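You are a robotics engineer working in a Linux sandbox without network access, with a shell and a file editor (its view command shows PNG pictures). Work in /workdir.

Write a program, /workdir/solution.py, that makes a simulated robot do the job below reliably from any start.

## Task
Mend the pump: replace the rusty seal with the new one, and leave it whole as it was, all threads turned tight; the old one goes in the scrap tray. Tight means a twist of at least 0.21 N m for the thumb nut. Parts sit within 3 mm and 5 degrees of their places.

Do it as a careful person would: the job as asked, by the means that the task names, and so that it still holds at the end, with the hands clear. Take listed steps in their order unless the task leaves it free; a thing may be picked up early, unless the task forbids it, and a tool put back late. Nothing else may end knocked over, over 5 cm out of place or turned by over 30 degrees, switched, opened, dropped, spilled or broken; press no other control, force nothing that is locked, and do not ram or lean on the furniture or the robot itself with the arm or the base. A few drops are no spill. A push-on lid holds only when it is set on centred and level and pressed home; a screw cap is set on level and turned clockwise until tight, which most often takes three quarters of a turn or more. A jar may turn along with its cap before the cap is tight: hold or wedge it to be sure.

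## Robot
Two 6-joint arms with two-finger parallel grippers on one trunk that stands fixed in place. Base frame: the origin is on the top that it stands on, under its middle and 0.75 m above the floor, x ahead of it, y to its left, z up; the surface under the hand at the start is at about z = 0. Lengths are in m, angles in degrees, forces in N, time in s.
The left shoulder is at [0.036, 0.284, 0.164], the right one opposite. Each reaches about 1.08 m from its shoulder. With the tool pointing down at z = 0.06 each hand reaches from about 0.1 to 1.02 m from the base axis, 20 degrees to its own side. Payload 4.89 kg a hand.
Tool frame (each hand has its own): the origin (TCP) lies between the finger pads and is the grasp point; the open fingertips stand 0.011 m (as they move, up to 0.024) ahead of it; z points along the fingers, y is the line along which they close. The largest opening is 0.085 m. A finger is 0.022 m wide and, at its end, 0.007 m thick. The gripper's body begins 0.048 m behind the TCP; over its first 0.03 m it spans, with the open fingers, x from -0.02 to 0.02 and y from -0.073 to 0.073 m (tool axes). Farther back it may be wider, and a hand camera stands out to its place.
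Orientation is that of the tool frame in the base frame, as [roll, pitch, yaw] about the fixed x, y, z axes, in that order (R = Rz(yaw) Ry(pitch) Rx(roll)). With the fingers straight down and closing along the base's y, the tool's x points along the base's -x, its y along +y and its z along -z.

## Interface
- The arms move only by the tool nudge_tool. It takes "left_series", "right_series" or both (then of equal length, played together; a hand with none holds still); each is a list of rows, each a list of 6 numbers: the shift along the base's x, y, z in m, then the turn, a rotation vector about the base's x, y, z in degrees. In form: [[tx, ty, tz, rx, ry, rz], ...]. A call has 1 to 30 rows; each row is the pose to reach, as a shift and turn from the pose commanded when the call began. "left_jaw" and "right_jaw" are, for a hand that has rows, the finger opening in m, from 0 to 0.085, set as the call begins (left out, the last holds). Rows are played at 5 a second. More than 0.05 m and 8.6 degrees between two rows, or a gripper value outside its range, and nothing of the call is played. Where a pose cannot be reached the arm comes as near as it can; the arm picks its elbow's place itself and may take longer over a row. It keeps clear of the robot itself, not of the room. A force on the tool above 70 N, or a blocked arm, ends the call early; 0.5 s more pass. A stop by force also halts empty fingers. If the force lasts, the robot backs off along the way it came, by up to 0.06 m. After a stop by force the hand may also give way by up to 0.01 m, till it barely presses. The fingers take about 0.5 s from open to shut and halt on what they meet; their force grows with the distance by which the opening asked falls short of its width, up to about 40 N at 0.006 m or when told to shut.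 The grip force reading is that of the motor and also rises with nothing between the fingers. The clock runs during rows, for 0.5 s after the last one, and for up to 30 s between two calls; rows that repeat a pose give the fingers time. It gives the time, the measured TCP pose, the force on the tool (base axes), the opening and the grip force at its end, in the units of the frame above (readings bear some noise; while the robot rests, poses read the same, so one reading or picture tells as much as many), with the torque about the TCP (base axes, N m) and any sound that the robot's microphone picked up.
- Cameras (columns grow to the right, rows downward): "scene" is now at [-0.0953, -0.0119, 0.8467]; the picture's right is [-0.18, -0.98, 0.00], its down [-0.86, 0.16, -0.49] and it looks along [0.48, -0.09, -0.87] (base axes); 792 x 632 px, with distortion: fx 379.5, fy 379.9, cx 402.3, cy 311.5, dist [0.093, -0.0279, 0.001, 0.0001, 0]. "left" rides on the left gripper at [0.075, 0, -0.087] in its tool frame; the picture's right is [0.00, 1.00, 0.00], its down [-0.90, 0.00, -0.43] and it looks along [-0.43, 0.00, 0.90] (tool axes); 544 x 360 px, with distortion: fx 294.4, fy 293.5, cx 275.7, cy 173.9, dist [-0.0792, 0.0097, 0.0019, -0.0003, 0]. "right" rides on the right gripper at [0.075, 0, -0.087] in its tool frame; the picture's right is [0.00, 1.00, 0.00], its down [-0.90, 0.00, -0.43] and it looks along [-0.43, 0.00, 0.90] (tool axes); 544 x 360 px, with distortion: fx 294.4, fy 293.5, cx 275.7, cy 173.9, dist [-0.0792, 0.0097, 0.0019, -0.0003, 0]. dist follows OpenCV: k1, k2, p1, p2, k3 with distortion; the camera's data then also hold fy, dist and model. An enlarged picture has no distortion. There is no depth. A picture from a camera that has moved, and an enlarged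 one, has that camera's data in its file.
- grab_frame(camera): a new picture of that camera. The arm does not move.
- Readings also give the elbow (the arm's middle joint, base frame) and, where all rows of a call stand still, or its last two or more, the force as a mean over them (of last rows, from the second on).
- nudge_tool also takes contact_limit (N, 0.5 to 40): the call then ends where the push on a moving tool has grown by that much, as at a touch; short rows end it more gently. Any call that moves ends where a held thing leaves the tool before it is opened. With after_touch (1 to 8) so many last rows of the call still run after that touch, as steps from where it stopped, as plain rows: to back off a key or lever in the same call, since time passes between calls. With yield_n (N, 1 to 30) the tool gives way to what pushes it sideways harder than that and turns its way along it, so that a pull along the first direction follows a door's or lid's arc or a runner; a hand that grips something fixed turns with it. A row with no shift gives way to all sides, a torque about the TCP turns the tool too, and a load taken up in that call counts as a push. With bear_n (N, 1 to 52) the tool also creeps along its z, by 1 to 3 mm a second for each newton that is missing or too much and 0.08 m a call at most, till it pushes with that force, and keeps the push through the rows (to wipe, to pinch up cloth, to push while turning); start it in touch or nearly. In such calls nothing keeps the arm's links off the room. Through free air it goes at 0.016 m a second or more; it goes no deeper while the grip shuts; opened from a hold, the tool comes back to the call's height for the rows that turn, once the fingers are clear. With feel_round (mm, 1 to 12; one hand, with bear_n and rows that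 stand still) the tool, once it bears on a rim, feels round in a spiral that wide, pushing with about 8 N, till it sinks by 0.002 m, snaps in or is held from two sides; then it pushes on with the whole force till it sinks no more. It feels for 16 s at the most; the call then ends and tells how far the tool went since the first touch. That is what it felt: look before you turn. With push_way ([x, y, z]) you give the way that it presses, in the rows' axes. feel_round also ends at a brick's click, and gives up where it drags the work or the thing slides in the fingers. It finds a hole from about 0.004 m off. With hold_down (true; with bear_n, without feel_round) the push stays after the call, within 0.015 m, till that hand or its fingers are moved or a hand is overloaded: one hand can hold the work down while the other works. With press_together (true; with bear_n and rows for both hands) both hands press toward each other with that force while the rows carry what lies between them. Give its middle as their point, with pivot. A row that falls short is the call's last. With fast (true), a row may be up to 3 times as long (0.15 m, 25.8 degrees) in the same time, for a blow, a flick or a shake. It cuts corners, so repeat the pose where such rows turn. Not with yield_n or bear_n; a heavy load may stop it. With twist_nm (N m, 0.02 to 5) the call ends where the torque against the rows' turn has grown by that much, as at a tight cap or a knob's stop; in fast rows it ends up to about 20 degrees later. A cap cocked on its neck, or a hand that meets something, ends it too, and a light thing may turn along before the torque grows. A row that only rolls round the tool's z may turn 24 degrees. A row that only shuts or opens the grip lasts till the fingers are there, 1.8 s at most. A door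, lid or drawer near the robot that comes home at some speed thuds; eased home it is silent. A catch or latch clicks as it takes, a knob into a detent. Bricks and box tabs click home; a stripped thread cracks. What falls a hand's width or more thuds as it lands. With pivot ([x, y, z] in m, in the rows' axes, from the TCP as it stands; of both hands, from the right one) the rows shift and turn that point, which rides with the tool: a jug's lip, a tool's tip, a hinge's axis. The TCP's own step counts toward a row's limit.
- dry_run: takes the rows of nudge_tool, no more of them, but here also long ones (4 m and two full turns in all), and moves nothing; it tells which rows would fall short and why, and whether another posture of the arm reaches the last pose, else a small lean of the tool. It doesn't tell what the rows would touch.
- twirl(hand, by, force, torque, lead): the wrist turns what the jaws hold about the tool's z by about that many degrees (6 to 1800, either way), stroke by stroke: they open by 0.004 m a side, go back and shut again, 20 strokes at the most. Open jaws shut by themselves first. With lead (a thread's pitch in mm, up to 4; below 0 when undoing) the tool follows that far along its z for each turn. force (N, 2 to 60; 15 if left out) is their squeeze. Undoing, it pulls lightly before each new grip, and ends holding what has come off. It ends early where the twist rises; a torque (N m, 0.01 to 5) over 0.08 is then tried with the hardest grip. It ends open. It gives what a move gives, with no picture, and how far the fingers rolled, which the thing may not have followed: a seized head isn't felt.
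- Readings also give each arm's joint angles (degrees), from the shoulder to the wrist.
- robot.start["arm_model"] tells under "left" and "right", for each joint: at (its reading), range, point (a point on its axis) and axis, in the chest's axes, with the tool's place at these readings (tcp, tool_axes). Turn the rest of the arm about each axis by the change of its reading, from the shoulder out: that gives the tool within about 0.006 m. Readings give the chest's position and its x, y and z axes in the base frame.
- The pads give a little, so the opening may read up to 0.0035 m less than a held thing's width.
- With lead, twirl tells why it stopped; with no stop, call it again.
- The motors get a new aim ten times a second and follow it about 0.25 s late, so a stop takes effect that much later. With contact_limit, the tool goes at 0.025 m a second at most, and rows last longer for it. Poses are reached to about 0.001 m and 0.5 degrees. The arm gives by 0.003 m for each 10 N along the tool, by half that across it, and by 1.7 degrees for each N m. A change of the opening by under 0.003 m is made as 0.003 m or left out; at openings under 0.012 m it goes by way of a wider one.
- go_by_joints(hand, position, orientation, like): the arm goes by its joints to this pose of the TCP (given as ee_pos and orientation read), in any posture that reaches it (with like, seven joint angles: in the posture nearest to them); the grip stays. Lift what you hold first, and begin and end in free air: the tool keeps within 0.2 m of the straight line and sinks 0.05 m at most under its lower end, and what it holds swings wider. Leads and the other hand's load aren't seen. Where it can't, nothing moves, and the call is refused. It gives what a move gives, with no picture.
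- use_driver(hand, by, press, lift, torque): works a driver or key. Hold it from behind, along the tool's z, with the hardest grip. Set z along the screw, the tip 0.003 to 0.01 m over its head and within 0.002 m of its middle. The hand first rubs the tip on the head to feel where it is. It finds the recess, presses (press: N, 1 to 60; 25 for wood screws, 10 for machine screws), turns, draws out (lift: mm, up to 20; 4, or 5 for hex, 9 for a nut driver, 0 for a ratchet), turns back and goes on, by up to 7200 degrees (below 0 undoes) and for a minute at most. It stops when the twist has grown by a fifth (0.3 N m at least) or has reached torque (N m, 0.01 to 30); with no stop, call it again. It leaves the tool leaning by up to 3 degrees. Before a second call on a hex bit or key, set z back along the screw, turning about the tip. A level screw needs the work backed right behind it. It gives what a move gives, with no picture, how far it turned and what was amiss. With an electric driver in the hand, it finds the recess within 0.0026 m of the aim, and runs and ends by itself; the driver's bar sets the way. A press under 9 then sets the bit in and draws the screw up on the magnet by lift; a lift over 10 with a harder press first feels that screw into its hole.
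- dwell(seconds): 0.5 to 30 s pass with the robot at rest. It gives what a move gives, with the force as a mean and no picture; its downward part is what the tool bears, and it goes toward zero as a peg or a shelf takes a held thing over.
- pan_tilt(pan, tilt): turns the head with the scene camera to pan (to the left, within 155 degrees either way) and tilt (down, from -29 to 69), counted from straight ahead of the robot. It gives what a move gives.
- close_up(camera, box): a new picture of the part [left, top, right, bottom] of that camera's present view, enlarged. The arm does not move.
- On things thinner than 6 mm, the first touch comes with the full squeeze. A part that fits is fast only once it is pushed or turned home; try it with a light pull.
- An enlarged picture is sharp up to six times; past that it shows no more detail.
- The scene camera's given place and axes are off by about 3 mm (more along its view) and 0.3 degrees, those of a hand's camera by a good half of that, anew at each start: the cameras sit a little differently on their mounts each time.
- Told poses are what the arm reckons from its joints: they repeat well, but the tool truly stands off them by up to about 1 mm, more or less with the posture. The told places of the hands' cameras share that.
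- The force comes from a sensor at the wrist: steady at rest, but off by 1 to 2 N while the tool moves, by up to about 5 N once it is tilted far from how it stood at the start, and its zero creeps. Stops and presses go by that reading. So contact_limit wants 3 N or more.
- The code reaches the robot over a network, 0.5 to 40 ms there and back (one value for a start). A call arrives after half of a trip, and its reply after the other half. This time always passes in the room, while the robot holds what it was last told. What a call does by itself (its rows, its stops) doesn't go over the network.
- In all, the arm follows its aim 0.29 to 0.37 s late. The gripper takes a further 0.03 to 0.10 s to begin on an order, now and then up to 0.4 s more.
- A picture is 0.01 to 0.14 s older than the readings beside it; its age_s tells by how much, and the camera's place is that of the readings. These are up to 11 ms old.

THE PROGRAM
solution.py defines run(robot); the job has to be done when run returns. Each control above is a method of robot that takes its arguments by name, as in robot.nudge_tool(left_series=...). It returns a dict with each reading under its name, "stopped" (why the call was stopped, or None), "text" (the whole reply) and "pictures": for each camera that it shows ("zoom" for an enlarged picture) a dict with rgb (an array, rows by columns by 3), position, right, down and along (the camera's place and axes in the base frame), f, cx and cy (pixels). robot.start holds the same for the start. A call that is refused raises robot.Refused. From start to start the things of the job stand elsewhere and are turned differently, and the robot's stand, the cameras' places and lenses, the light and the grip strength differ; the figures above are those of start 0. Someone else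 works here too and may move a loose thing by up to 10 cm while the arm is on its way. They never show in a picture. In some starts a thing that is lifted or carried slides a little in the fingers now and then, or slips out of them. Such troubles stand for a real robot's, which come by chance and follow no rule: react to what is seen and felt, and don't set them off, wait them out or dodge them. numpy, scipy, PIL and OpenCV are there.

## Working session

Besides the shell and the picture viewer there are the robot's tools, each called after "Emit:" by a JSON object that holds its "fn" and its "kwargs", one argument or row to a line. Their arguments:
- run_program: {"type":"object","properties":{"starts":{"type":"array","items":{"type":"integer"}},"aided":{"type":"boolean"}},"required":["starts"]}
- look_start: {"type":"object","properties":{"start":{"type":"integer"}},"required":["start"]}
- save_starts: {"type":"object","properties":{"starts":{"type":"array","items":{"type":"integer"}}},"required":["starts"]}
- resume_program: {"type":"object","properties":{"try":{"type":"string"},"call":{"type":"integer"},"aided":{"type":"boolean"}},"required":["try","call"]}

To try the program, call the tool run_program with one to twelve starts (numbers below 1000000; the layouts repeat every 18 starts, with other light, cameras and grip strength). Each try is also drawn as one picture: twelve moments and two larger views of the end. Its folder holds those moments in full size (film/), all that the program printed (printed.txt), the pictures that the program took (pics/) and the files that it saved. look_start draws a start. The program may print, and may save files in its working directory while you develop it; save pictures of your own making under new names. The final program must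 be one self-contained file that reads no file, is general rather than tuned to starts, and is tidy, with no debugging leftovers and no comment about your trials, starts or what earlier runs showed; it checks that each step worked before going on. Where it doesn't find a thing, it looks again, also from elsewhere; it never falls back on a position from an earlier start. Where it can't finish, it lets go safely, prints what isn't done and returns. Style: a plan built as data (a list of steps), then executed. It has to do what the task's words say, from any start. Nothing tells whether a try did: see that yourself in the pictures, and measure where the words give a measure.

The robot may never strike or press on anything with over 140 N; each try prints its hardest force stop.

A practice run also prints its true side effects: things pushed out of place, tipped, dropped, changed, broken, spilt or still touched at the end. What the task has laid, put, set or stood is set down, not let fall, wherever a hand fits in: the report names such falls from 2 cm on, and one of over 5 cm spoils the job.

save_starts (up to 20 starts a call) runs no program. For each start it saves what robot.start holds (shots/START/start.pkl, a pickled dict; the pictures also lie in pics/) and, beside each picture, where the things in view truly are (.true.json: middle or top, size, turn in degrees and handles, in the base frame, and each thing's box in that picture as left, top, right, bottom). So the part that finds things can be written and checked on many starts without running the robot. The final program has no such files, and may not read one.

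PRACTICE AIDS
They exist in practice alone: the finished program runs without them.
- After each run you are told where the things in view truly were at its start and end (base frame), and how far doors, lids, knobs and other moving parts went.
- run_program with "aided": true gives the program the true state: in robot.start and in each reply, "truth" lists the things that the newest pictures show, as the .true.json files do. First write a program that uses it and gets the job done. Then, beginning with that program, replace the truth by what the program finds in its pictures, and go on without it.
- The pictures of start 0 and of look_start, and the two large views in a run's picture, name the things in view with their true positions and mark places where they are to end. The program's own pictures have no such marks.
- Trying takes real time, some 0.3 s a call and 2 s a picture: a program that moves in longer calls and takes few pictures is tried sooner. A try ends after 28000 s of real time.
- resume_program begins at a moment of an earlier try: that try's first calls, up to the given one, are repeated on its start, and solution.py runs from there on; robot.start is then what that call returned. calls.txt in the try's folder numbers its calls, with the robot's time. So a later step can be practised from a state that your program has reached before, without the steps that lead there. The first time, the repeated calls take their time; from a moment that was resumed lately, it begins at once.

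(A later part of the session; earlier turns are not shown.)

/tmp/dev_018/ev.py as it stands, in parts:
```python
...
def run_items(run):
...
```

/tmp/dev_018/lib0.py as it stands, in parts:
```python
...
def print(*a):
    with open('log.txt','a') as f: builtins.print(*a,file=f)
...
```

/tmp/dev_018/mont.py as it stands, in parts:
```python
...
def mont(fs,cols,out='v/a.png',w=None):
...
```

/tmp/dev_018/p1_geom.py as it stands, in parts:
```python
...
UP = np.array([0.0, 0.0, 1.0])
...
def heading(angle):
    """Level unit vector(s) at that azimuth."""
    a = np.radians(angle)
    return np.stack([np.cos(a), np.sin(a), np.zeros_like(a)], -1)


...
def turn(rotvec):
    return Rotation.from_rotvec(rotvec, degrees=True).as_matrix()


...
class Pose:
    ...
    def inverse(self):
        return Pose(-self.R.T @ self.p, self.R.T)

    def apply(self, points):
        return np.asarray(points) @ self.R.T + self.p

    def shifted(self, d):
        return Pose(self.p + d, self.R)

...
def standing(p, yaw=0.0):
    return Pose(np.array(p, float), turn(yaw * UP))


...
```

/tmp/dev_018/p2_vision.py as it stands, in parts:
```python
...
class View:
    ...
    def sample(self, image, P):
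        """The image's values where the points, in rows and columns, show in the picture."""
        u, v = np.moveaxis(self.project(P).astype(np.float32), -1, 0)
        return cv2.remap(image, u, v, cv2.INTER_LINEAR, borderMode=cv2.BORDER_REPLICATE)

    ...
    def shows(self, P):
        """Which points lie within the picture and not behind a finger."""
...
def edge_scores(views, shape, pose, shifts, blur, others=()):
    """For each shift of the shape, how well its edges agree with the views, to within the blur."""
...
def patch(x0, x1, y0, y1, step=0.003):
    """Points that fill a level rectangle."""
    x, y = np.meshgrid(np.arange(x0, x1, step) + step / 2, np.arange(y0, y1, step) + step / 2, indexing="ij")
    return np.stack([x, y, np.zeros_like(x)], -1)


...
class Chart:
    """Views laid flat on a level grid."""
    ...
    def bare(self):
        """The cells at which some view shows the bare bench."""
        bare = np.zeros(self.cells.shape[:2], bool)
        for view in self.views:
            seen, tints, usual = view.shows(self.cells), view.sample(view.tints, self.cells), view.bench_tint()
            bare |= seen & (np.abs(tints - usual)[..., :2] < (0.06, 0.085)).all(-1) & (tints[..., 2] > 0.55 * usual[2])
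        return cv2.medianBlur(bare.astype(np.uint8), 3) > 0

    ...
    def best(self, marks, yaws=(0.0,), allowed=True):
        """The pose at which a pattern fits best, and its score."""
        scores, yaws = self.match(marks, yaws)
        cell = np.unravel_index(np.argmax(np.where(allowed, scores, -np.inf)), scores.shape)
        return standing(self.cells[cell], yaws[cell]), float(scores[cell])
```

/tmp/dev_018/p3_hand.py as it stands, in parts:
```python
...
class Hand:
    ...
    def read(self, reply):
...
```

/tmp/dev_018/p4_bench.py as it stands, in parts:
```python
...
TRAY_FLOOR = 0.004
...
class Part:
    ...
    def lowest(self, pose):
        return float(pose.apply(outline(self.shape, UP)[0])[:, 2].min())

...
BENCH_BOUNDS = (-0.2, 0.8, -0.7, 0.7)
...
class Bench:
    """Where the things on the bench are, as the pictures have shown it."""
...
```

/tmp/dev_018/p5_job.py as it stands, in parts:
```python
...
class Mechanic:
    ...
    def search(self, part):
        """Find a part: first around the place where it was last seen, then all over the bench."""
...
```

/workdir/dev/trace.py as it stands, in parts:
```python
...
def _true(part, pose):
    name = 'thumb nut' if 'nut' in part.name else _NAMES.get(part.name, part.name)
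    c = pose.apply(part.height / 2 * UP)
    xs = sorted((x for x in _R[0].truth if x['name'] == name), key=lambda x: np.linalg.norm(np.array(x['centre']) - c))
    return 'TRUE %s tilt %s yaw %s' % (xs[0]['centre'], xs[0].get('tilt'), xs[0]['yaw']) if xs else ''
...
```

```bash
cd /workdir; grep -E "INJECT|PRINT|sightings|confirm nut|STEP" runs/018_start511/log.txt | cut -c1-170 | sed -n 1,62p
```

```text
STEP swing the left arm aside
STEP find the pump and the scrap tray
   sightings new seal [[65.5, -62.5, 10.0], [137.7, 66.9, 134.0], [53.5, 21.5, 10.0]]
   SLOW sightings 6
STEP unscrew nut 1
   confirm nut 1 True [257.4, 100.0, 161.0] tilt 0.0 yaw 0.0 share 0.78 n 100 col 0.97 TRUE [0.257, 0.1, 0.169] tilt 0 yaw -90.0
   confirm nut 1 True [257.5, 100.0, 161.0] tilt 0.0 yaw 0.0 share 0.82 n 100 col 0.96 TRUE [0.257, 0.1, 0.169] tilt 0 yaw -90.0
   confirm nut 1 True [257.5, 100.0, 161.0] tilt 0.0 yaw 0.0 share 0.84 n 97 col 0.95 TRUE [0.257, 0.1, 0.169] tilt 0 yaw -90.0
   confirm nut 1 True [369.6, -98.2, 0.0] tilt 0.0 yaw 136.6 share 0.87 n 105 col 0.99 TRUE [0.369, -0.099, 0.008] tilt 0 yaw -113.0
STEP unscrew nut 2
   confirm nut 2 True [164.4, 153.8, 161.0] tilt 0.0 yaw 0.0 share 0.74 n 99 col 0.98 TRUE [0.164, 0.154, 0.169] tilt 0 yaw -90.0
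   confirm nut 2 True [164.4, 153.9, 161.0] tilt 0.0 yaw 0.0 share 0.72 n 100 col 0.98 TRUE [0.164, 0.154, 0.169] tilt 0 yaw -90.0
   confirm nut 2 True [164.1, 153.9, 161.0] tilt 0.0 yaw 0.0 share 0.78 n 97 col 0.97 TRUE [0.164, 0.154, 0.169] tilt 0 yaw -90.0
INJECT drop nut 2 [49.6, 41.8, 104.1] tilt 45
PRINT unscrew nut 2: the nut 2 slipped out of the fingers
STEP unscrew nut 2
   sightings nut 2 [[92.5, -2.5, 10.0]]
   confirm nut 2 False [101.8, -0.3, 14.3] tilt 90.2 yaw -65.9 share 0.38 n 242 col 0.41 TRUE [0.094, -0.003, 0.013] tilt 90 yaw 112.0
   sightings nut 2 [[95.5, -686.5, 10.0], [125.5, -599.5, 10.0], [410.5, -686.5, 10.0]]
   confirm nut 2 False [395.3, -698.6, 24.4] tilt 47.2 yaw -153.0 share 0.29 n 363 col 0.07 TRUE [0.369, -0.099, 0.008] tilt 0 yaw -113.0
   sightings nut 2 [[131.7, 52.0, 134.0], [116.7, 91.0, 186.0], [149.7, 64.0, 168.0]]
   confirm nut 2 False [142.9, 62.0, 122.8] tilt 41.0 yaw -141.6 share 0.23 n 216 col 0.00 TRUE [0.164, 0.046, 0.169] tilt 0 yaw -90.0
   confirm nut 2 False [146.8, 73.2, 179.4] tilt 58.4 yaw -124.9 share 0.23 n 339 col 0.00 TRUE [0.164, 0.046, 0.169] tilt 0 yaw -90.0
   confirm nut 2 False [157.2, 62.0, 168.3] tilt 72.5 yaw -150.8 share 0.28 n 259 col 0.58 TRUE [0.164, 0.046, 0.169] tilt 0 yaw -90.0
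   sightings nut 2 [[167.5, -692.5, 10.0], [218.5, -164.5, 10.0], [464.5, -692.5, 10.0]]
   confirm nut 2 False [170.3, -714.6, 29.2] tilt 110.0 yaw -59.7 share 0.41 n 244 col 0.39 TRUE [0.369, -0.099, 0.008] tilt 0 yaw -113.0
   confirm nut 2 False [466.6, -716.5, 25.7] tilt 46.6 yaw -152.9 share 0.24 n 339 col 0.15 TRUE [0.369, -0.099, 0.008] tilt 0 yaw -113.0
   sightings nut 2 [[197.7, 37.0, 186.0], [173.7, 31.0, 150.0], [245.5, -596.5, 10.0]]
   confirm nut 2 True [164.6, 46.7, 161.5] tilt 1.1 yaw -143.4 share 0.76 n 277 col 0.91 TRUE [0.164, 0.046, 0.169] tilt 0 yaw -90.0
   confirm nut 2 True [164.8, 46.6, 161.5] tilt 1.1 yaw -143.3 share 0.80 n 92 col 0.89 TRUE [0.164, 0.046, 0.169] tilt 0 yaw -90.0
   confirm nut 2 True [164.6, 46.6, 161.5] tilt 1.1 yaw -143.2 share 0.82 n 99 col 0.88 TRUE [0.164, 0.046, 0.169] tilt 0 yaw -90.0
   confirm nut 2 True [164.7, 47.1, 161.5] tilt 1.1 yaw -143.2 share 0.84 n 95 col 0.85 TRUE [0.164, 0.046, 0.169] tilt 0 yaw -90.0
   confirm nut 2 True [323.2, -145.5, 0.0] tilt 0.0 yaw 130.9 share 0.84 n 105 col 1.00 TRUE [0.322, -0.146, 0.008] tilt 0 yaw -112.0
STEP unscrew nut 3
   confirm nut 3 False [164.3, 154.2, 161.0] tilt 0.0 yaw 0.0 share 0.24 n 100 col 0.00 TRUE [0.094, -0.003, 0.013] tilt 90 yaw 112.0
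PRINT unscrew nut 3: the nut 3 is not where it was
STEP unscrew nut 3
   sightings nut 3 [[89.5, -5.5, 10.0]]
   confirm nut 3 False [101.9, -0.2, 14.0] tilt 90.5 yaw -68.6 share 0.39 n 240 col 0.40 TRUE [0.094, -0.003, 0.013] tilt 90 yaw 112.0
   sightings nut 3 [[95.5, -686.5, 10.0], [125.5, -599.5, 10.0], [413.5, -686.5, 10.0]]
   confirm nut 3 False [399.2, -712.1, 24.6] tilt 47.3 yaw 0.0 share 0.21 n 317 col 0.16 TRUE [0.322, -0.146, 0.008] tilt 0 yaw -112.0
   sightings nut 3 [[131.8, 52.1, 134.0], [119.8, 91.1, 186.0]]
   confirm nut 3 False [138.7, 59.5, 129.8] tilt 68.7 yaw 8.5 share 0.29 n 299 col 0.00 TRUE [0.094, -0.003, 0.013] tilt 90 yaw 112.0
   confirm nut 3 False [142.6, 81.1, 174.2] tilt 53.3 yaw 11.5 share 0.18 n 327 col 0.00 TRUE [0.094, -0.003, 0.013] tilt 90 yaw 112.0
   sightings nut 3 [[167.5, -692.5, 10.0], [233.5, -164.5, 10.0], [461.5, -689.5, 10.0]]
   confirm nut 3 True [169.3, -715.6, 29.3] tilt 110.1 yaw -162.3 share 0.44 n 244 col 0.41 TRUE [0.322, -0.146, 0.008] tilt 0 yaw -112.0
   confirm nut 3 False [169.5, -714.0, 29.3] tilt 110.1 yaw -163.1 share 0.09 n 101 col 0.00 TRUE [0.322, -0.146, 0.008] tilt 0 yaw -112.0
PRINT unscrew nut 3: the nut 3 is not where it was
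STEP unscrew nut 3
   sightings nut 3 []
   sightings nut 3 [[95.5, -686.5, 10.0], [125.5, -599.5, 10.0], [410.5, -683.5, 10.0]]
   confirm nut 3 False [387.4, -703.1, 31.7] tilt 47.5 yaw -167.8 share 0.28 n 322 col 0.10 TRUE [0.322, -0.146, 0.008] tilt 0 yaw -112.0
   sightings nut 3 [[89.5, -5.5, 10.0], [134.9, 51.8, 134.0], [149.9, 66.8, 168.0]]
   confirm nut 3 False [101.7, 0.0, 14.1] tilt 90.5 yaw 51.5 share 0.40 n 239 col 0.40 TRUE [0.094, -0.003, 0.013] tilt 90 yaw 112.0
   confirm nut 3 False [141.4, 61.5, 134.1] tilt 89.9 yaw 178.0 share 0.34 n 264 col 0.00 TRUE [0.094, -0.003, 0.013] tilt 90 yaw 112.0
   confirm nut 3 False [166.3, 63.4, 154.4] tilt 68.1 yaw -139.3 share 0.27 n 225 col 0.00 TRUE [0.094, -0.003, 0.013] tilt 90 yaw 112.0
   sightings nut 3 [[167.5, -692.5, 10.0], [458.5, -689.5, 10.0], [218.5, -164.5, 10.0]]
   confirm nut 3 False [167.0, -726.0, 20.6] tilt 90.0 yaw 126.6 share 0.35 n 252 col 0.41 TRUE [0.322, -0.146, 0.008] tilt 0 yaw -112.0
   confirm nut 3 False [462.4, -714.5, 24.8] tilt 46.9 yaw -167.6 share 0.23 n 335 col 0.15 TRUE [0.322, -0.146, 0.008] tilt 0 yaw -112.0
   confirm nut 3 False [238.7, -167.8, 15.7] tilt 86.9 yaw -178.9 share 0.28 n 407 col 0.93 TRUE [0.322, -0.146, 0.008] tilt 0 yaw -112.0
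   sightings nut 3 [[245.5, -596.5, 10.0], [290.5, -596.5, 10.0], [497.5, -683.5, 10.0]]
   confirm nut 3 False [243.0, -622.3, 31.6] tilt 69.6 yaw -172.9 share 0.21 n 321 col 0.12 TRUE [0.322, -0.146, 0.008] tilt 0 yaw -112.0
```

```bash
cd /workdir; sed -n '/INJECT drop nut 2/,/SKIP unscrew nut 2/p' runs/018_start503/log.txt | grep -E "INJECT|PRINT|sightings|confirm nut|STEP|grab_frame" | cut -c1-170 | sed -n 1,42p
```

```text
INJECT drop nut 2 [40.4, 49.8, 42.4] tilt 30
PRINT unscrew nut 2: the nut 2 slipped out of the fingers
STEP unscrew nut 2
  #445 picture 66 grab_frame {'camera': 'right'}
  #451 picture 67 grab_frame {'camera': 'right'}
  #457 picture 68 grab_frame {'camera': 'right'}
  #461 picture 69 grab_frame {'camera': 'right'}
   sightings nut 2 [[53.5, 60.5, 10.0]]
  #476 picture 71 grab_frame {'camera': 'right'}
  #480 picture 72 grab_frame {'camera': 'right'}
  #484 picture 73 grab_frame {'camera': 'right'}
  #488 picture 74 grab_frame {'camera': 'right'}
   sightings nut 2 [[126.5, 44.9, 150.0], [147.5, 41.9, 186.0], [98.5, -686.5, 10.0]]
   confirm nut 2 False [125.1, 21.7, 130.0] tilt 53.0 yaw -146.4 share 0.20 n 317 col 0.01 TRUE [0.164, 0.046, 0.169] tilt 0 yaw -90.0
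   confirm nut 2 False [160.8, 64.9, 166.8] tilt 63.7 yaw 178.3 share 0.19 n 249 col 0.24 TRUE [0.164, 0.046, 0.169] tilt 0 yaw -90.0
  #585 picture 81 grab_frame {'camera': 'right'}
  #589 picture 82 grab_frame {'camera': 'right'}
  #593 picture 83 grab_frame {'camera': 'right'}
  #597 picture 84 grab_frame {'camera': 'right'}
   sightings nut 2 [[120.5, 110.9, 168.0]]
   confirm nut 2 False [147.5, 112.2, 146.6] tilt 84.1 yaw -112.5 share 0.39 n 105 col 0.18 TRUE [0.164, 0.046, 0.169] tilt 0 yaw -90.0
  #615 picture 87 grab_frame {'camera': 'right'}
  #619 picture 88 grab_frame {'camera': 'right'}
  #623 picture 89 grab_frame {'camera': 'right'}
  #627 picture 90 grab_frame {'camera': 'right'}
   sightings nut 2 [[167.5, -695.5, 10.0], [407.5, -680.5, 10.0], [464.5, -695.5, 10.0]]
   confirm nut 2 False [171.5, -715.3, 32.2] tilt 48.1 yaw -164.7 share 0.36 n 211 col 0.28 TRUE [0.173, -0.273, 0.012] tilt 0 yaw -94.0
   confirm nut 2 False [392.8, -683.6, 31.4] tilt 42.9 yaw -163.7 share 0.23 n 323 col 0.10 TRUE [0.173, -0.273, 0.012] tilt 0 yaw -94.0
   confirm nut 2 False [455.0, -718.0, 19.4] tilt 44.4 yaw -150.6 share 0.24 n 339 col 0.12 TRUE [0.173, -0.273, 0.012] tilt 0 yaw -94.0
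  #679 picture 99 grab_frame {'camera': 'right'}
  #683 picture 100 grab_frame {'camera': 'right'}
  #687 picture 101 grab_frame {'camera': 'right'}
  #691 picture 102 grab_frame {'camera': 'right'}
   sightings nut 2 [[242.5, -599.5, 10.0], [281.5, -602.5, 10.0], [497.5, -683.5, 10.0]]
   confirm nut 2 False [238.0, -633.9, 31.2] tilt 64.6 yaw -170.2 share 0.32 n 306 col 0.15 TRUE [0.173, -0.273, 0.012] tilt 0 yaw -94.0
   confirm nut 2 False [272.0, -630.8, 28.2] tilt 67.2 yaw -168.4 share 0.30 n 340 col 0.10 TRUE [0.173, -0.273, 0.012] tilt 0 yaw -94.0
   confirm nut 2 False [494.7, -709.8, 22.2] tilt 47.5 yaw -164.7 share 0.22 n 342 col 0.13 TRUE [0.173, -0.273, 0.012] tilt 0 yaw -94.0
PRINT SKIP unscrew nut 2: the nut 2 was not found
```

```bash
cd /workdir; cat > /tmp/a.py <<'E'
exec(open('/workdir/dev/ev.py').read())
ims=[]
for r in ['018_start500','018_start501','018_start502','018_start504','018_start506','018_start509','016_start303','016_start307']:
    view,items=run_items(r)
    k=next(k for k,l in items if 'tray True' in l)
    cast=np.array(re.search(r'\[(.*)\]',[l for kk,l in items if 'cast' in l and kk<=k][-1])[1].split(),float)
    V=[view(i) for i in range(1,k+1)]
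    for v in V: v.tints-=cast
    ch=Chart(V,BENCH_BOUNDS,0.004); bare=ch.bare()
    seen=np.any([v.shows(ch.cells) for v in V],0)
    im=np.zeros(bare.shape+(3,),np.uint8)
    for v in V:
        s=v.shows(ch.cells); im[s]=v.sample(v.raw[:,:,::-1].copy(),ch.cells)[s]
    im[bare]=im[bare]//2+np.array([0,100,0],np.uint8)
    room=cv2.distanceTransform(np.pad(bare,1).astype(np.uint8),cv2.DIST_L2,5)[1:-1,1:-1]*0.004
    c=ch.cells[room>0.03]; print(r,c.min(0)-0.03,c.max(0)+0.03)
    ims.append(im[::-1,::-1].copy())
mont(ims,3)
E
python /tmp/a.py
```

```text
018_start500 [-0.104 -0.7   -0.03 ] [0.62  0.696 0.03 ]
018_start501 [-0.052 -0.548 -0.03 ] [0.644 0.552 0.03 ]
018_start502 [-0.052 -0.648 -0.03 ] [0.676 0.7   0.03 ]
018_start504 [-0.108 -0.6   -0.03 ] [0.616 0.532 0.03 ]
018_start506 [-0.056 -0.6   -0.03 ] [0.644 0.7   0.03 ]
018_start509 [-0.056 -0.6   -0.03 ] [0.644 0.7   0.03 ]
016_start303 [-0.052 -0.548 -0.03 ] [0.644 0.556 0.03 ]
016_start307 [-0.052 -0.648 -0.03 ] [0.648 0.7   0.03 ]
```

View /workdir/v/a.png

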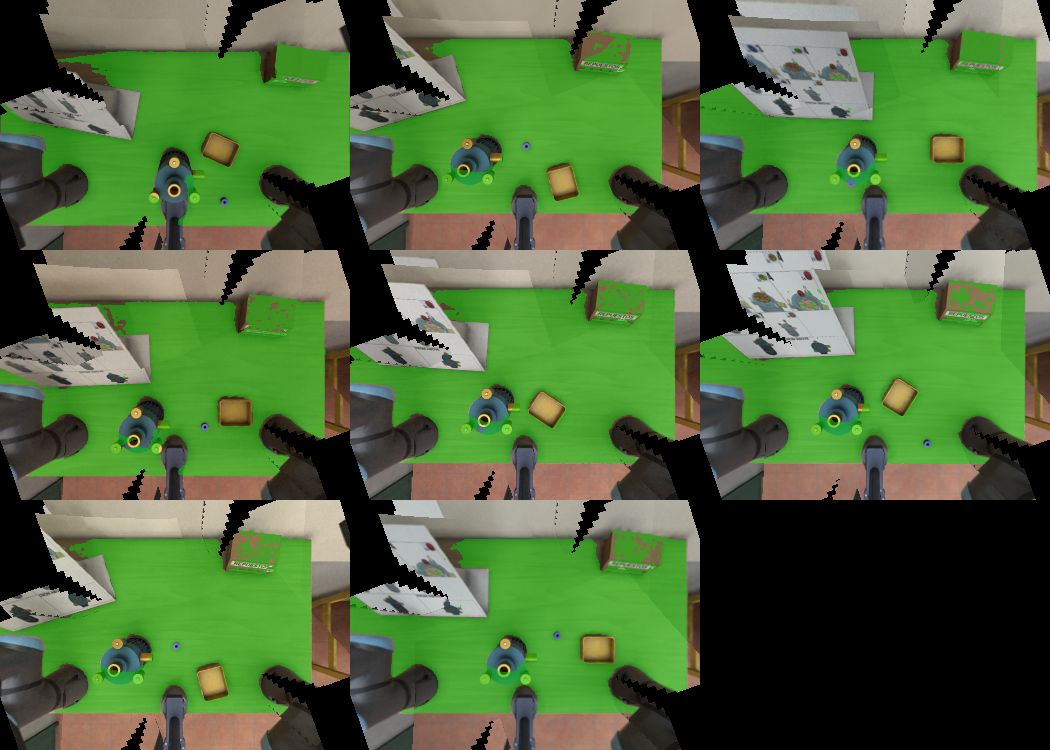

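```bash
cd /workdir; cat > dev/t17.py <<'E'
exec(open('/workdir/dev/ev.py').read())
import time
def in_tray(b,part,views,blur):
    cells=patch(-0.046,0.046,-0.036,0.036,0.002).reshape(-1,3); shifts=cells@b.tray.R.T; out=[]
    for R in [np.eye(3),turn(180*heading(0.0))]+[turn(90*way) for way in heading(np.arange(0,360,30.0))]:
        pose=Pose(b.tray.p-R@part.middle,R); pose=pose.shifted((TRAY_FLOOR-part.lowest(pose))*UP)
        s=edge_scores(views,part.shape,pose,shifts,blur); out.append((s.max(),pose.apply(part.middle)+shifts[s.argmax()],pose.tilt))
    return out
for r in sorted(glob.glob('/workdir/runs/018_*')):
    r=r.split('/')[-1]; view,items=run_items(r); b=Bench(); done=0
    t=next(l for k,l in items if 'tray True' in l); p,y=eval(t[t.index('('):]); b.tray=standing(np.array(p)/1000,y)
    for k,l in items:
        if 'sightings' in l and done<3 and k>=4:
            V=[view(i) for i in range(k-3,k+1)]
            if any(v.focal[0]>320 for v in V): continue
            T=[x for v in V for x in v.things if x['name']=='thumb nut' and (np.abs(b.tray.inverse().apply(np.array(x['centre'])))<(0.06,0.05,0.03)).all()]
            s=''
            for blur in (0.0015,0.0025):
                t0=time.time(); o=in_tray(b,b.parts['nut 1'],V,blur); best=max(o,key=lambda x:x[0]); s+=' | %.2f %s t%d up %.2f side %.2f'%(best[0],(best[1]*1000).round(),best[2],max(o[0][0],o[1][0]),max(x[0] for x in o[2:]))
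            print(r[-3:],k,'z%.2f'%V[0].tool.p[2],T[0]['centre'] if T else None,s,'%.1fs'%(time.time()-t0)); done+=1
E
python dev/t17.py
```

```text
500 33 z0.30 None  | 0.35 [ 157. -203.   18.] t89 up 0.34 side 0.35 | 0.48 [ 157. -203.   18.] t90 up 0.45 side 0.48 0.7s
500 37 z0.43 None  | 0.29 [ 192. -120.   12.] t0 up 0.29 side 0.28 | 0.40 [ 190. -119.   18.] t90 up 0.40 side 0.40 0.8s
500 46 z0.43 None  | 0.30 [ 222. -229.   18.] t90 up 0.30 side 0.30 | 0.43 [ 158. -199.   18.] t89 up 0.41 side 0.43 0.9s
501 49 z0.30 None  | 0.00 [  41. -190.   12.] t0 up 0.00 side 0.00 | 0.00 [  41. -190.   12.] t0 up 0.00 side 0.00 0.0s
501 49 z0.30 None  | 0.00 [  41. -190.   12.] t0 up 0.00 side 0.00 | 0.00 [  41. -190.   12.] t0 up 0.00 side 0.00 0.0s
501 60 z0.30 None  | 0.00 [  41. -190.   12.] t0 up 0.00 side 0.00 | 0.00 [  41. -190.   12.] t0 up 0.00 side 0.00 0.0s
502 19 z0.30 [0.176, -0.241, 0.012]  | 0.75 [ 176. -240.   12.] t0 up 0.75 side 0.56 | 0.83 [ 176. -240.   12.] t0 up 0.83 side 0.66 1.0s
502 29 z0.43 [0.176, -0.241, 0.012]  | 0.46 [ 176. -240.   12.] t0 up 0.46 side 0.40 | 0.57 [ 176. -240.   12.] t0 up 0.57 side 0.51 0.7s
502 42 z0.43 [0.176, -0.241, 0.012]  | 0.33 [ 178. -240.   12.] t0 up 0.33 side 0.31 | 0.47 [ 178. -240.   12.] t0 up 0.47 side 0.44 0.7s
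503 19 z0.30 [0.173, -0.273, 0.012]  | 0.71 [ 174. -274.   12.] t0 up 0.71 side 0.52 | 0.80 [ 174. -274.   12.] t0 up 0.80 side 0.62 1.3s
503 31 z0.43 [0.173, -0.273, 0.012]  | 0.48 [ 174. -274.   12.] t0 up 0.48 side 0.41 | 0.57 [ 174. -274.   12.] t0 up 0.57 side 0.51 1.0s
503 38 z0.43 [0.173, -0.273, 0.012]  | 0.45 [ 174. -276.   12.] t0 up 0.45 side 0.38 | 0.56 [ 174. -276.   12.] t0 up 0.56 side 0.48 0.8s
504 19 z0.30 [0.126, -0.195, 0.012]  | 0.83 [ 126. -194.   12.] t0 up 0.83 side 0.63 | 0.89 [ 126. -194.   12.] t0 up 0.89 side 0.73 1.3s
504 23 z0.43 [0.126, -0.195, 0.012]  | 0.73 [ 126. -194.   12.] t0 up 0.73 side 0.61 | 0.84 [ 126. -194.   12.] t0 up 0.84 side 0.74 0.7s
504 29 z0.43 [0.126, -0.195, 0.012]  | 0.46 [ 126. -196.   12.] t0 up 0.46 side 0.42 | 0.59 [ 126. -196.   12.] t0 up 0.59 side 0.56 0.7s
505 41 z0.30 None  | 0.36 [ 173. -232.   18.] t90 up 0.32 side 0.36 | 0.53 [ 173. -232.   18.] t90 up 0.47 side 0.53 1.0s
505 62 z0.30 None  | 0.35 [ 173. -232.   18.] t90 up 0.31 side 0.35 | 0.53 [ 173. -232.   18.] t90 up 0.45 side 0.53 1.0s
505 73 z0.30 None  | 0.35 [ 173. -232.   18.] t90 up 0.31 side 0.35 | 0.52 [ 173. -232.   18.] t89 up 0.44 side 0.52 1.0s
506 33 z0.30 None  | 0.40 [ 115. -108.   12.] t0 up 0.40 side 0.39 | 0.55 [ 113. -107.   18.] t90 up 0.52 side 0.55 1.0s
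506 53 z0.30 None  | 0.32 [158. -30.  18.] t90 up 0.30 side 0.32 | 0.51 [158. -30.  18.] t90 up 0.44 side 0.51 0.7s
506 62 z0.30 None  | 0.46 [ 114. -106.   18.] t89 up 0.37 side 0.46 | 0.58 [ 114. -106.   18.] t89 up 0.51 side 0.58 0.7s
507 19 z0.30 [0.058, -0.157, 0.012]  | 0.82 [  58. -158.   12.] t0 up 0.82 side 0.62 | 0.87 [  58. -158.   12.] t0 up 0.87 side 0.71 1.4s
507 30 z0.43 [0.058, -0.157, 0.012]  | 0.83 [  58. -158.   12.] t0 up 0.83 side 0.73 | 0.91 [  58. -158.   12.] t0 up 0.91 side 0.82 1.0s
507 36 z0.43 [0.058, -0.157, 0.012]  | 0.57 [  58. -158.   12.] t0 up 0.57 side 0.53 | 0.67 [  58. -158.   12.] t0 up 0.67 side 0.66 0.4s
508 19 z0.30 [0.174, -0.261, 0.012]  | 0.78 [ 174. -262.   12.] t0 up 0.78 side 0.61 | 0.86 [ 174. -262.   12.] t0 up 0.86 side 0.71 1.1s
509 19 z0.30 [0.262, -0.094, 0.012]  | 0.68 [262. -94.  12.] t0 up 0.68 side 0.53 | 0.77 [262. -94.  12.] t0 up 0.77 side 0.64 0.9s
509 28 z0.43 [0.262, -0.094, 0.012]  | 0.59 [261. -96.  12.] t0 up 0.59 side 0.47 | 0.71 [261. -96.  12.] t0 up 0.71 side 0.59 0.9s
509 37 z0.43 [0.262, -0.094, 0.012]  | 0.50 [261. -93.  12.] t0 up 0.50 side 0.42 | 0.61 [261. -93.  12.] t0 up 0.61 side 0.53 1.0s
510 49 z0.30 None  | 0.35 [ 242. -188.   12.] t0 up 0.35 side 0.32 | 0.47 [ 243. -186.   18.] t89 up 0.46 side 0.47 1.0s
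510 62 z0.30 None  | 0.36 [ 239. -276.   12.] t0 up 0.36 side 0.33 | 0.48 [ 173. -184.   18.] t89 up 0.47 side 0.48 0.8s
510 93 z0.30 None  | 0.37 [ 243. -186.   12.] t0 up 0.37 side 0.35 | 0.50 [ 169. -274.   18.] t90 up 0.49 side 0.50 1.0s
511 26 z0.30 None  | 0.40 [ 169. -278.   18.] t89 up 0.35 side 0.40 | 0.53 [ 169. -278.   18.] t89 up 0.48 side 0.53 0.9s
511 33 z0.43 None  | 0.32 [ 237. -280.   18.] t89 up 0.28 side 0.32 | 0.45 [ 239. -280.   18.] t90 up 0.43 side 0.45 1.0s
511 40 z0.43 None  | 0.30 [ 243. -190.   12.] t0 up 0.30 side 0.30 | 0.43 [ 243. -190.   12.] t0 up 0.43 side 0.41 0.9s
```

```bash
cd /workdir; cat dev/t16.py; cat dev/mock.py | head -150
```

```text
# turning large parts over, and wedged parts: offline feasibility
exec(open('/workdir/dev/t15.py').read().split("allp=")[0])
allp=['nut 1','nut 2','nut 3','cover','diffuser','shaft cap','impeller','rusty seal']
shoved=[]
Mechanic.travel=lambda s,g,jaw=None: shoved.append(g); Mechanic.feel=lambda s,*a,**k: False; Mechanic.go=lambda s,*a,**k: None
def both(m,q):
    t=time.time(); n=len(shoved)
    try: g,j,span=m.best_grasp(q)
    except Trouble: return ('shove' if len(shoved)>n else 'X')+'(%.0fs)'%(time.time()-t)
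    m.hold(q,g.inverse()*q.pose,span!=q.width and not q.small); st=min(m.stances(),key=lambda s:s[0])
    return '%.0f/%.0f lean %.0f->%.0f tilt %.0f (%.0fs) |'%(span*1e3,j*1e3,180-g.tilt,180-st[1].tilt,(st[1]*m.grip).tilt,time.time()-t)
if 'big' in sys.argv:
  for name,tilts in (('impeller',(180,143,90,0)),('diffuser',(180,145,90)),('cover',(135.7,180,90)),('nut 1',(0,90,180)),('new seal',(90,180)),('shaft cap',(90,180))):
    for tilt in tilts:
        out=[]
        for xy in ((0.3175,-0.072),(0.237,0.021),(0.0826,0.0)):
            m=setup(allp); q=m.bench.parts[name]; put(q,xy,0,tilt); out.append(both(m,q))
        print(name,tilt,*out)
if 'wedge' in sys.argv:
  for name,tilt in (('nut 1',0),('nut 1',90)):
    for what,places in (('mast',[0.0625*heading(a)[:2] for a in (-90,-60,-30,0,40,70,100)]),('motor',[(0.195,0.1)+0.079*heading(a)[:2] for a in (-130,-80,-40,0,90,140)]),
                        ('tray',[(0.21+a,-0.23+b) for a,b in ((0.031,0.041),(0.031,0),(0.065,0),(0,-0.075))])):
        out=[]
        for xy in places:
            m=setup(allp); q=m.bench.parts[name]; put(q,xy,0.004*m.bench.tray.inverse().apply(np.r_[xy,0]).__abs__().__lt__((0.06,0.05,1)).all(),tilt); out.append(both(m,q).split(' tilt')[0])
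        print(name,tilt,what,*out,sep=' | ')
"""toy stand-in for the robot: painter's renderer + kinematic contacts. usage: mock.py layout [drop=name:pose ...]"""
import sys,os,pickle,json,glob,time
W='/workdir/'; sys.path.insert(0,W+'dev')
src=''.join(open(W+'dev/'+n+'.py').read() for n in ('p1_geom','p2_vision','p3_hand','p4_bench','p5_job','harness','trace')+((os.environ['INJ'],) if os.environ.get('INJ') else ()))
lay=int(sys.argv[1]); opts=sys.argv[2:]; out=f'/tmp/mock{lay}'; os.makedirs(out,exist_ok=True); os.chdir(out)
for f in glob.glob('*'): os.remove(f)
open('prog.py','w').write(src); exec(compile(src,'prog.py','exec'))
rng=np.random.default_rng(lay+len(opts))
RGB=dict(teal=(55,105,120),blue=(55,95,180),brass=(170,130,40),red=(180,55,50),rust=(135,85,62),white=(215,207,188),dark=(40,40,42),wood=(165,138,103),floor=(175,115,95),paper=(190,190,190),steel=(170,170,175))
LAY={0:(.145,.1,.155,-.23,0,.097,-.118,.357,.308,-88),2:(.195,.1,.167,-.083,-124,.088,.171,.422,.36,-94),3:(.195,.15,.06,-.15,10,.344,.208,.5,.313,-89),5:(.195,.1,.19,-.11,30,.031,-.206,.467,.293,-88),
 11:(.145,.05,.003,-.227,40,.385,.012,.374,.328,-91),14:(.145,0,.16,-.19,60,-.002,-.194,.4,.27,-100),16:(.195,.05,.2,-.26,90,.072,.093,.423,.216,-92),4:(.195,.1,.21,-.23,90,.258,-.096,.466,.287,-71)}[lay%18]
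def ring_quads(shape,cols,n=36):
    Q,C=[],[]; o=heading(np.linspace(0,360,n+1))
    for (x,y,r,b,lo,hi),c in zip(shape,cols):
        prof=[(r,z) for z in np.linspace(lo,hi,int((hi-lo)/0.008)+2)]+[(q,hi) for q in np.linspace(r,b,int((r-b)/0.008)+2)[1:]]+([(b,z) for z in np.linspace(hi,lo,int((hi-lo)/0.008)+2)[1:]] if b else [(0,lo)])+[(q,lo) for q in np.linspace(b,r,int((r-b)/0.008)+2)[1:]]
        for (r0,z0),(r1,z1) in zip(prof,prof[1:]):
            if r0==r1==0: continue
            A,B=r0*o+(x,y,z0),r1*o+(x,y,z1); Q.append(np.stack([A[:-1],A[1:],B[1:],B[:-1]],1)); C+=[RGB[c]]*n
    return np.concatenate(Q),np.array(C,float)
def box_quads(lo,hi,c,step=0.015):
    Q=[]; lo,hi=np.array(lo,float),np.array(hi,float)
    for k in range(3):
        i,j=(k+1)%3,(k+2)%3; a=np.linspace(lo[i],hi[i],int((hi[i]-lo[i])/step)+2); b=np.linspace(lo[j],hi[j],int((hi[j]-lo[j])/step)+2)
        for s,v in((-1,lo[k]),(1,hi[k])):
            for a0,a1 in zip(a,a[1:]):
                for b0,b1 in zip(b,b[1:]):
                    q=np.zeros((4,3)); q[:,k]=v; q[:,i]=(a0,a1,a1,a0); q[:,j]=(b0,b0,b1,b1); Q.append(q[::s])
    return np.array(Q),np.array([RGB[c]]*len(Q),float)
class Mock:
    class Refused(Exception): pass
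    def __init__(s):
        st=pickle.load(open(W+'shots/0/start.pkl','rb')); s.start=dict(st); s.t=0; s.npic=0
        s.aim={h:Hand(s,h).pose for h in('left','right')}; s.pose=dict(s.aim); s.gap=0.085; s.F=np.zeros(3); s.T=np.zeros(3)
        p=st['pictures']['right']; s.p=p; s.seat=s.pose['right'].inverse()*View(p,Pose(np.zeros(3)),Pose(np.zeros(3)),0).camera
        s.mount=Pose(rng.normal(0,0.001,3),turn(rng.normal(0,0.1,3)))
        s.pump=standing([LAY[0],LAY[1],0]); s.tray=standing([LAY[2],LAY[3],0],LAY[4]); s.leaf=standing([LAY[7],LAY[8],0],LAY[9]+90)*standing([-0.0965,-0.21,0])
        s.parts=make_parts(); s.held=None; s.lifts={}
        for q in s.parts.values():
            q.pose=s.pump*q.seat; q.quads=ring_quads(q.shape,q.colours); q.fast='nut' in q.name or 'cap' in q.name; q.turned=0
        s.parts['new seal'].pose=standing([LAY[5],LAY[6],0])
        s.static=[(ring_quads(np.vstack([HOUSING,MOTOR]),['teal','teal','steel']+['teal']*3+['steel']*3+['teal']*2),s.pump),(box_quads((0,-.087,.12),(.035,-.054,.15),'brass'),s.pump),(box_quads((-.12,-.027,0),(.07,.027,.118),'dark'),standing([0,0,0])),(box_quads((0,0,0),(.32,.42,.002),'paper',.04),s.leaf*Pose(np.zeros(3),turn([0,-55,0])))]
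        s.static+=[(box_quads(a,b,'brass'),s.tray) for a,b in(((-.06,-.05,0),(-.057,.05,.028)),((.057,-.05,0),(.06,.05,.028)),((-.06,-.05,0),(.06,-.047,.028)),((-.06,.047,0),(.06,.05,.028)))]
        s.ground=[(box_quads((-1,-1.2,-.76),(1,1.2,-.75),'floor',.2),standing([0,0,0])),(box_quads((LAY[0]+.45,-1.2,-.7),(LAY[0]+.46,1.2,.3),'paper',.1),standing([0,0,0])),(box_quads((-.06,-.6,-.02),(LAY[0]+.45,.9,0),'wood',.05),standing([0,0,0])),(box_quads((-.06,-.05,0),(.06,.05,.004),'brass'),s.tray)]
        s.events=dict(o.split('=') for o in opts)
    def render(s,f,cx,cy,dist):
        told=s.pose['right']*s.seat; pic=dict(position=told.p.round(4),right=told.R[:,0],down=told.R[:,1],along=told.R[:,2],f=f,cx=cx,cy=cy,dist=dist,rgb=np.zeros((4,4,3)))
        v=View(pic,s.seat,s.mount,0); im=np.full((720,1088,3),120,np.uint8); tip=tip_reach(s.gap); g=s.gap/2
        fingers=[(box_quads((-.011,a,tip-.045),(.011,a+.008,tip),'dark',.008),s.pose['right']) for a in(g,-g-.008)]
        for group in [[x] for x in s.ground]+[s.static+[(q.quads,q.pose) for q in s.parts.values()]+fingers]:
            Q=np.concatenate([P.apply(q) for (q,c),P in group]); C=np.concatenate([c for (q,c),P in group])
            N=unit(np.cross(Q[:,2]-Q[:,0],Q[:,3]-Q[:,1])); M=Q.mean(1); L=(Q-v.camera.p)@v.camera.R
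            uv=v.project(Q); ok=(((v.camera.p-M)*N).sum(1)>0)&(L[...,2]>0.01).all(1)&(uv.max(1)>0).all(1)&(uv.min(1)<(544,360)).all(1)
            C=(C*((0.72+0.28*N[:,2]+0.05*N[:,0])*(1+0.8*np.clip(M[:,2],0,1)))[:,None]).clip(0,255); uv=((uv*2+0.5)*16).round().astype(np.int32)
            for k in sorted(np.nonzero(ok)[0],key=(-np.linalg.norm(M-v.camera.p,axis=1)).__getitem__): cv2.fillConvexPoly(im,uv[k],C[k].tolist(),8,4)
        pic['rgb']=(cv2.resize(im,(544,360),interpolation=cv2.INTER_AREA)+rng.normal(0,2,(360,544,3))).clip(0,255).astype(np.uint8)
        s.npic+=1; cv2.imwrite('%03d.png'%s.npic,pic['rgb'][:,:,::-1]); return pic
    def truth(s): return [dict(name='thumb nut' if 'nut' in q.name else _NAMES.get(q.name,q.name),centre=q.pose.apply(q.height/2*UP).round(4).tolist(),tilt=round(q.pose.tilt),yaw=round(q.pose.yaw)) for q in s.parts.values()]
    def grab_frame(s,camera): return dict(pictures={camera:s.render(s.p['f'],s.p['cx'],s.p['cy'],s.p['dist'])},truth=s.truth())
    def close_up(s,camera,box):
        assert 0<=box[0]<box[2]<=544 and 0<=box[1]<box[3]<=360,box
        k=360/(box[3]-box[1]); return dict(pictures={'zoom':s.render(s.p['f']*k,(s.p['cx']-box[0])*k,(s.p['cy']-box[1])*k,np.zeros(5))},truth=s.truth())
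    def dry_run(s,right_series): assert len(right_series)<=30; return {}
    def support(s,q,pose):
        if gap_xy(pose.p,s.pump.p)<0.08 and pose.p[2]>0.1:
            if 'nut' in q.name: return 0.1685 if min(gap_xy(pose.p,x) for x in s.pump.apply(STUDS))<0.001 else 0.1785
            return q.seat.p[2] if gap_xy(pose.p,s.pump.p)<(0.0012 if q.symmetry else 0.002) else 0.17
        return 0.004 if (np.abs(s.tray.inverse().apply(pose.p)[:2])<(.055,.045)).all() else 0.0
    def rest(s,q,tilt=None):
        a=q.pose.R[:,2]; t=q.pose.tilt if tilt is None else tilt; h=unit(at_height(a,0)) if tilt is None else heading(rng.uniform(0,360))
        c=q.centre; R=swing(a,UP if t<50 else h if t<130 else -UP)@q.pose.R; q.pose=Pose(c-R@q.middle,R); q.pose=q.pose.shifted((s.support(q,q.pose)-q.lowest(q.pose))*UP)
    def nudge_tool(s,left_series=None,right_series=None,right_jaw=None,contact_limit=None,twist_nm=None,bear_n=None,feel_round=None):
        h='left' if left_series else 'right'; rows=np.array(left_series or right_series); assert 1<=len(rows)<=30; a0=s.aim[h]; prev=a0; stop=None
        for r in rows:
            P=Pose(a0.p+r[:3],turn(r[3:])@a0.R); d=turn_between(prev.R,P.R)
            assert np.linalg.norm(P.p-prev.p)<=0.05 and (np.linalg.norm(d)<=8.6 or np.linalg.norm(d)<=24 and np.linalg.norm(np.cross(d,P.R[:,2]))<0.1),(r,d); prev=P
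        if right_jaw is not None:
            T=s.pose['right']
            if right_jaw>0.01:
                if s.held:
                    q,s.held=s.held,None
                    if not q.fast:
                        z=q.lowest(q.pose); s.rest(q)
                        if z-q.lowest(q.pose)>0.01: note('MOCK fall',z-q.lowest(q.pose))
                s.gap=right_jaw
            elif not s.held:
                s.gap=0
                for q in s.parts.values():
                    l=T.inverse().apply(q.pose.apply(q.shape[q.handle,4:].mean()*UP))
                    if abs(l[0])<0.01 and abs(l[1])<0.007 and 0.012<l[2]<0.027:
                        if not q.fast: q.pose=q.pose.shifted(-l[1]*T.R[:,1])
                        s.held,s.gap,s.grip=q,q.width,T.inverse()*q.pose; s.z0=T.p[2]; s.lifts[q.name]=s.lifts.get(q.name,0)+(not q.fast or 'cap' in q.name)
        for r in rows:
            s.t+=0.2; P=Pose(a0.p+r[:3],turn(r[3:])@a0.R); roll=turn_between(s.aim[h].R,P.R)@P.R[:,2]; s.aim[h]=s.pose[h]=P; q=s.held; s.F=np.zeros(3); s.T=np.zeros(3)
            if h=='left': continue
            assert abs(ArmShape(s.start,h).roll(P))<175
            for q2 in s.parts.values():
                if q2 is not q and 'move:'+q2.name in s.events and q2.pose.p[2]<0.01 and not q and np.linalg.norm(P.p-q2.pose.p)<0.14 and s.t>100: q2.pose=q2.pose.shifted(0.09*heading(float(s.events.pop('move:'+q2.name)))); note('MOCK moved')
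            c=s.parts['shaft cap']
            if not q and s.gap==0 and gap_xy(P.p,c.pose.p)<0.004 and P.p[2]-0.024<c.pose.p[2]+c.height-0.011: c.fast=True; stop="the commanded pose now lies on the row's line"; s.aim[h]=s.pose[h]=P.shifted(0.011*UP); note('MOCK snap'); break
            if not q: continue
            new=P*s.grip
            if 'nut' in q.name and abs(roll)>9 and abs(new.p[2]-0.165)<0.006:
                if not q.fast and roll>0: q.fast,q.turned=True,2160
                if q.fast:
                    q.turned-=roll; q.pose=standing(at_height(q.pose.p,0.161+max(q.turned,0)/360*PITCH)); q.fast=q.turned<=2160
                    if q.turned<-25 and twist_nm: stop='the torque grew'; s.T[2]=-.4; break
                    continue
            if q.fast:
                s.F[2]=(q.pose.p[2]-new.p[2])/0.0003
                if 'cap' in q.name and s.F[2]<-20: q.fast=False
                else: s.pose[h]=P.shifted((q.pose.p[2]-new.p[2])*UP); continue
            dip=max(s.support(q,new)-q.lowest(new),s.support(q,new)*(new.p[2]<0.1)-(P.apply([[x,0,tip_reach(s.gap)] for x in(-.011,.011)])[:,2].min()),0); s.F[2]=dip/0.0003; s.pose[h]=P.shifted(dip*UP); q.pose=s.pose[h]*s.grip
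            if 'cap' in q.name and s.F[2]>25 and new.p[2]>0.1: q.fast=True
            if contact_limit and s.F[2]>contact_limit: stop="the commanded pose now lies on the row's line"; s.aim[h]=s.pose[h]; s.F[2]=1; break
            k=f'{q.name}:{s.lifts[q.name]}'
            if 'slide:'+k in s.events and P.p[2]>s.z0+0.06: s.grip=s.grip.shifted(np.array(eval(s.events.pop('slide:'+k)))/1000); note('MOCK slide')
            if 'drop:'+k in s.events and P.p[2]>s.z0+0.06:
                x,y,z,t=eval(s.events.pop('drop:'+k)); q.pose=standing([x,y,z]); s.rest(q,t)
                if z: q.pose=q.pose.shifted((z-q.lowest(q.pose))*UP)
                s.held=None; s.gap=0; stop='the held thing left the tool'; note('MOCK drop',q.pose.p); break
        o=dict(s.start,time=s.t,stopped=stop,text='',pictures={}); s.t+=0.5
        for g in('left','right'):
            o[g+'_ee_pos']=s.pose[g].p.round(4).tolist(); o[g+'_orientation']=Rotation.from_matrix(s.pose[g].R).as_euler('xyz',degrees=True).round(1).tolist()
        o.update(right_ft_force=s.F.round(1).tolist(),right_ft_torque=s.T.tolist(),right_finger_gap=round(s.gap,4)); return o
m=Mock(); t0=time.time(); run(m)
_bi.print('sim %.0f s, real %.0f s, %d pictures'%(m.t,time.time()-t0,m.npic),'unused',m.events)
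_bi.print(' | '.join('%s %s %s'%(q.name,_mm((m.pump*q.seat).inverse().apply(q.pose.p)),q.fast) for q in m.parts.values()))
```

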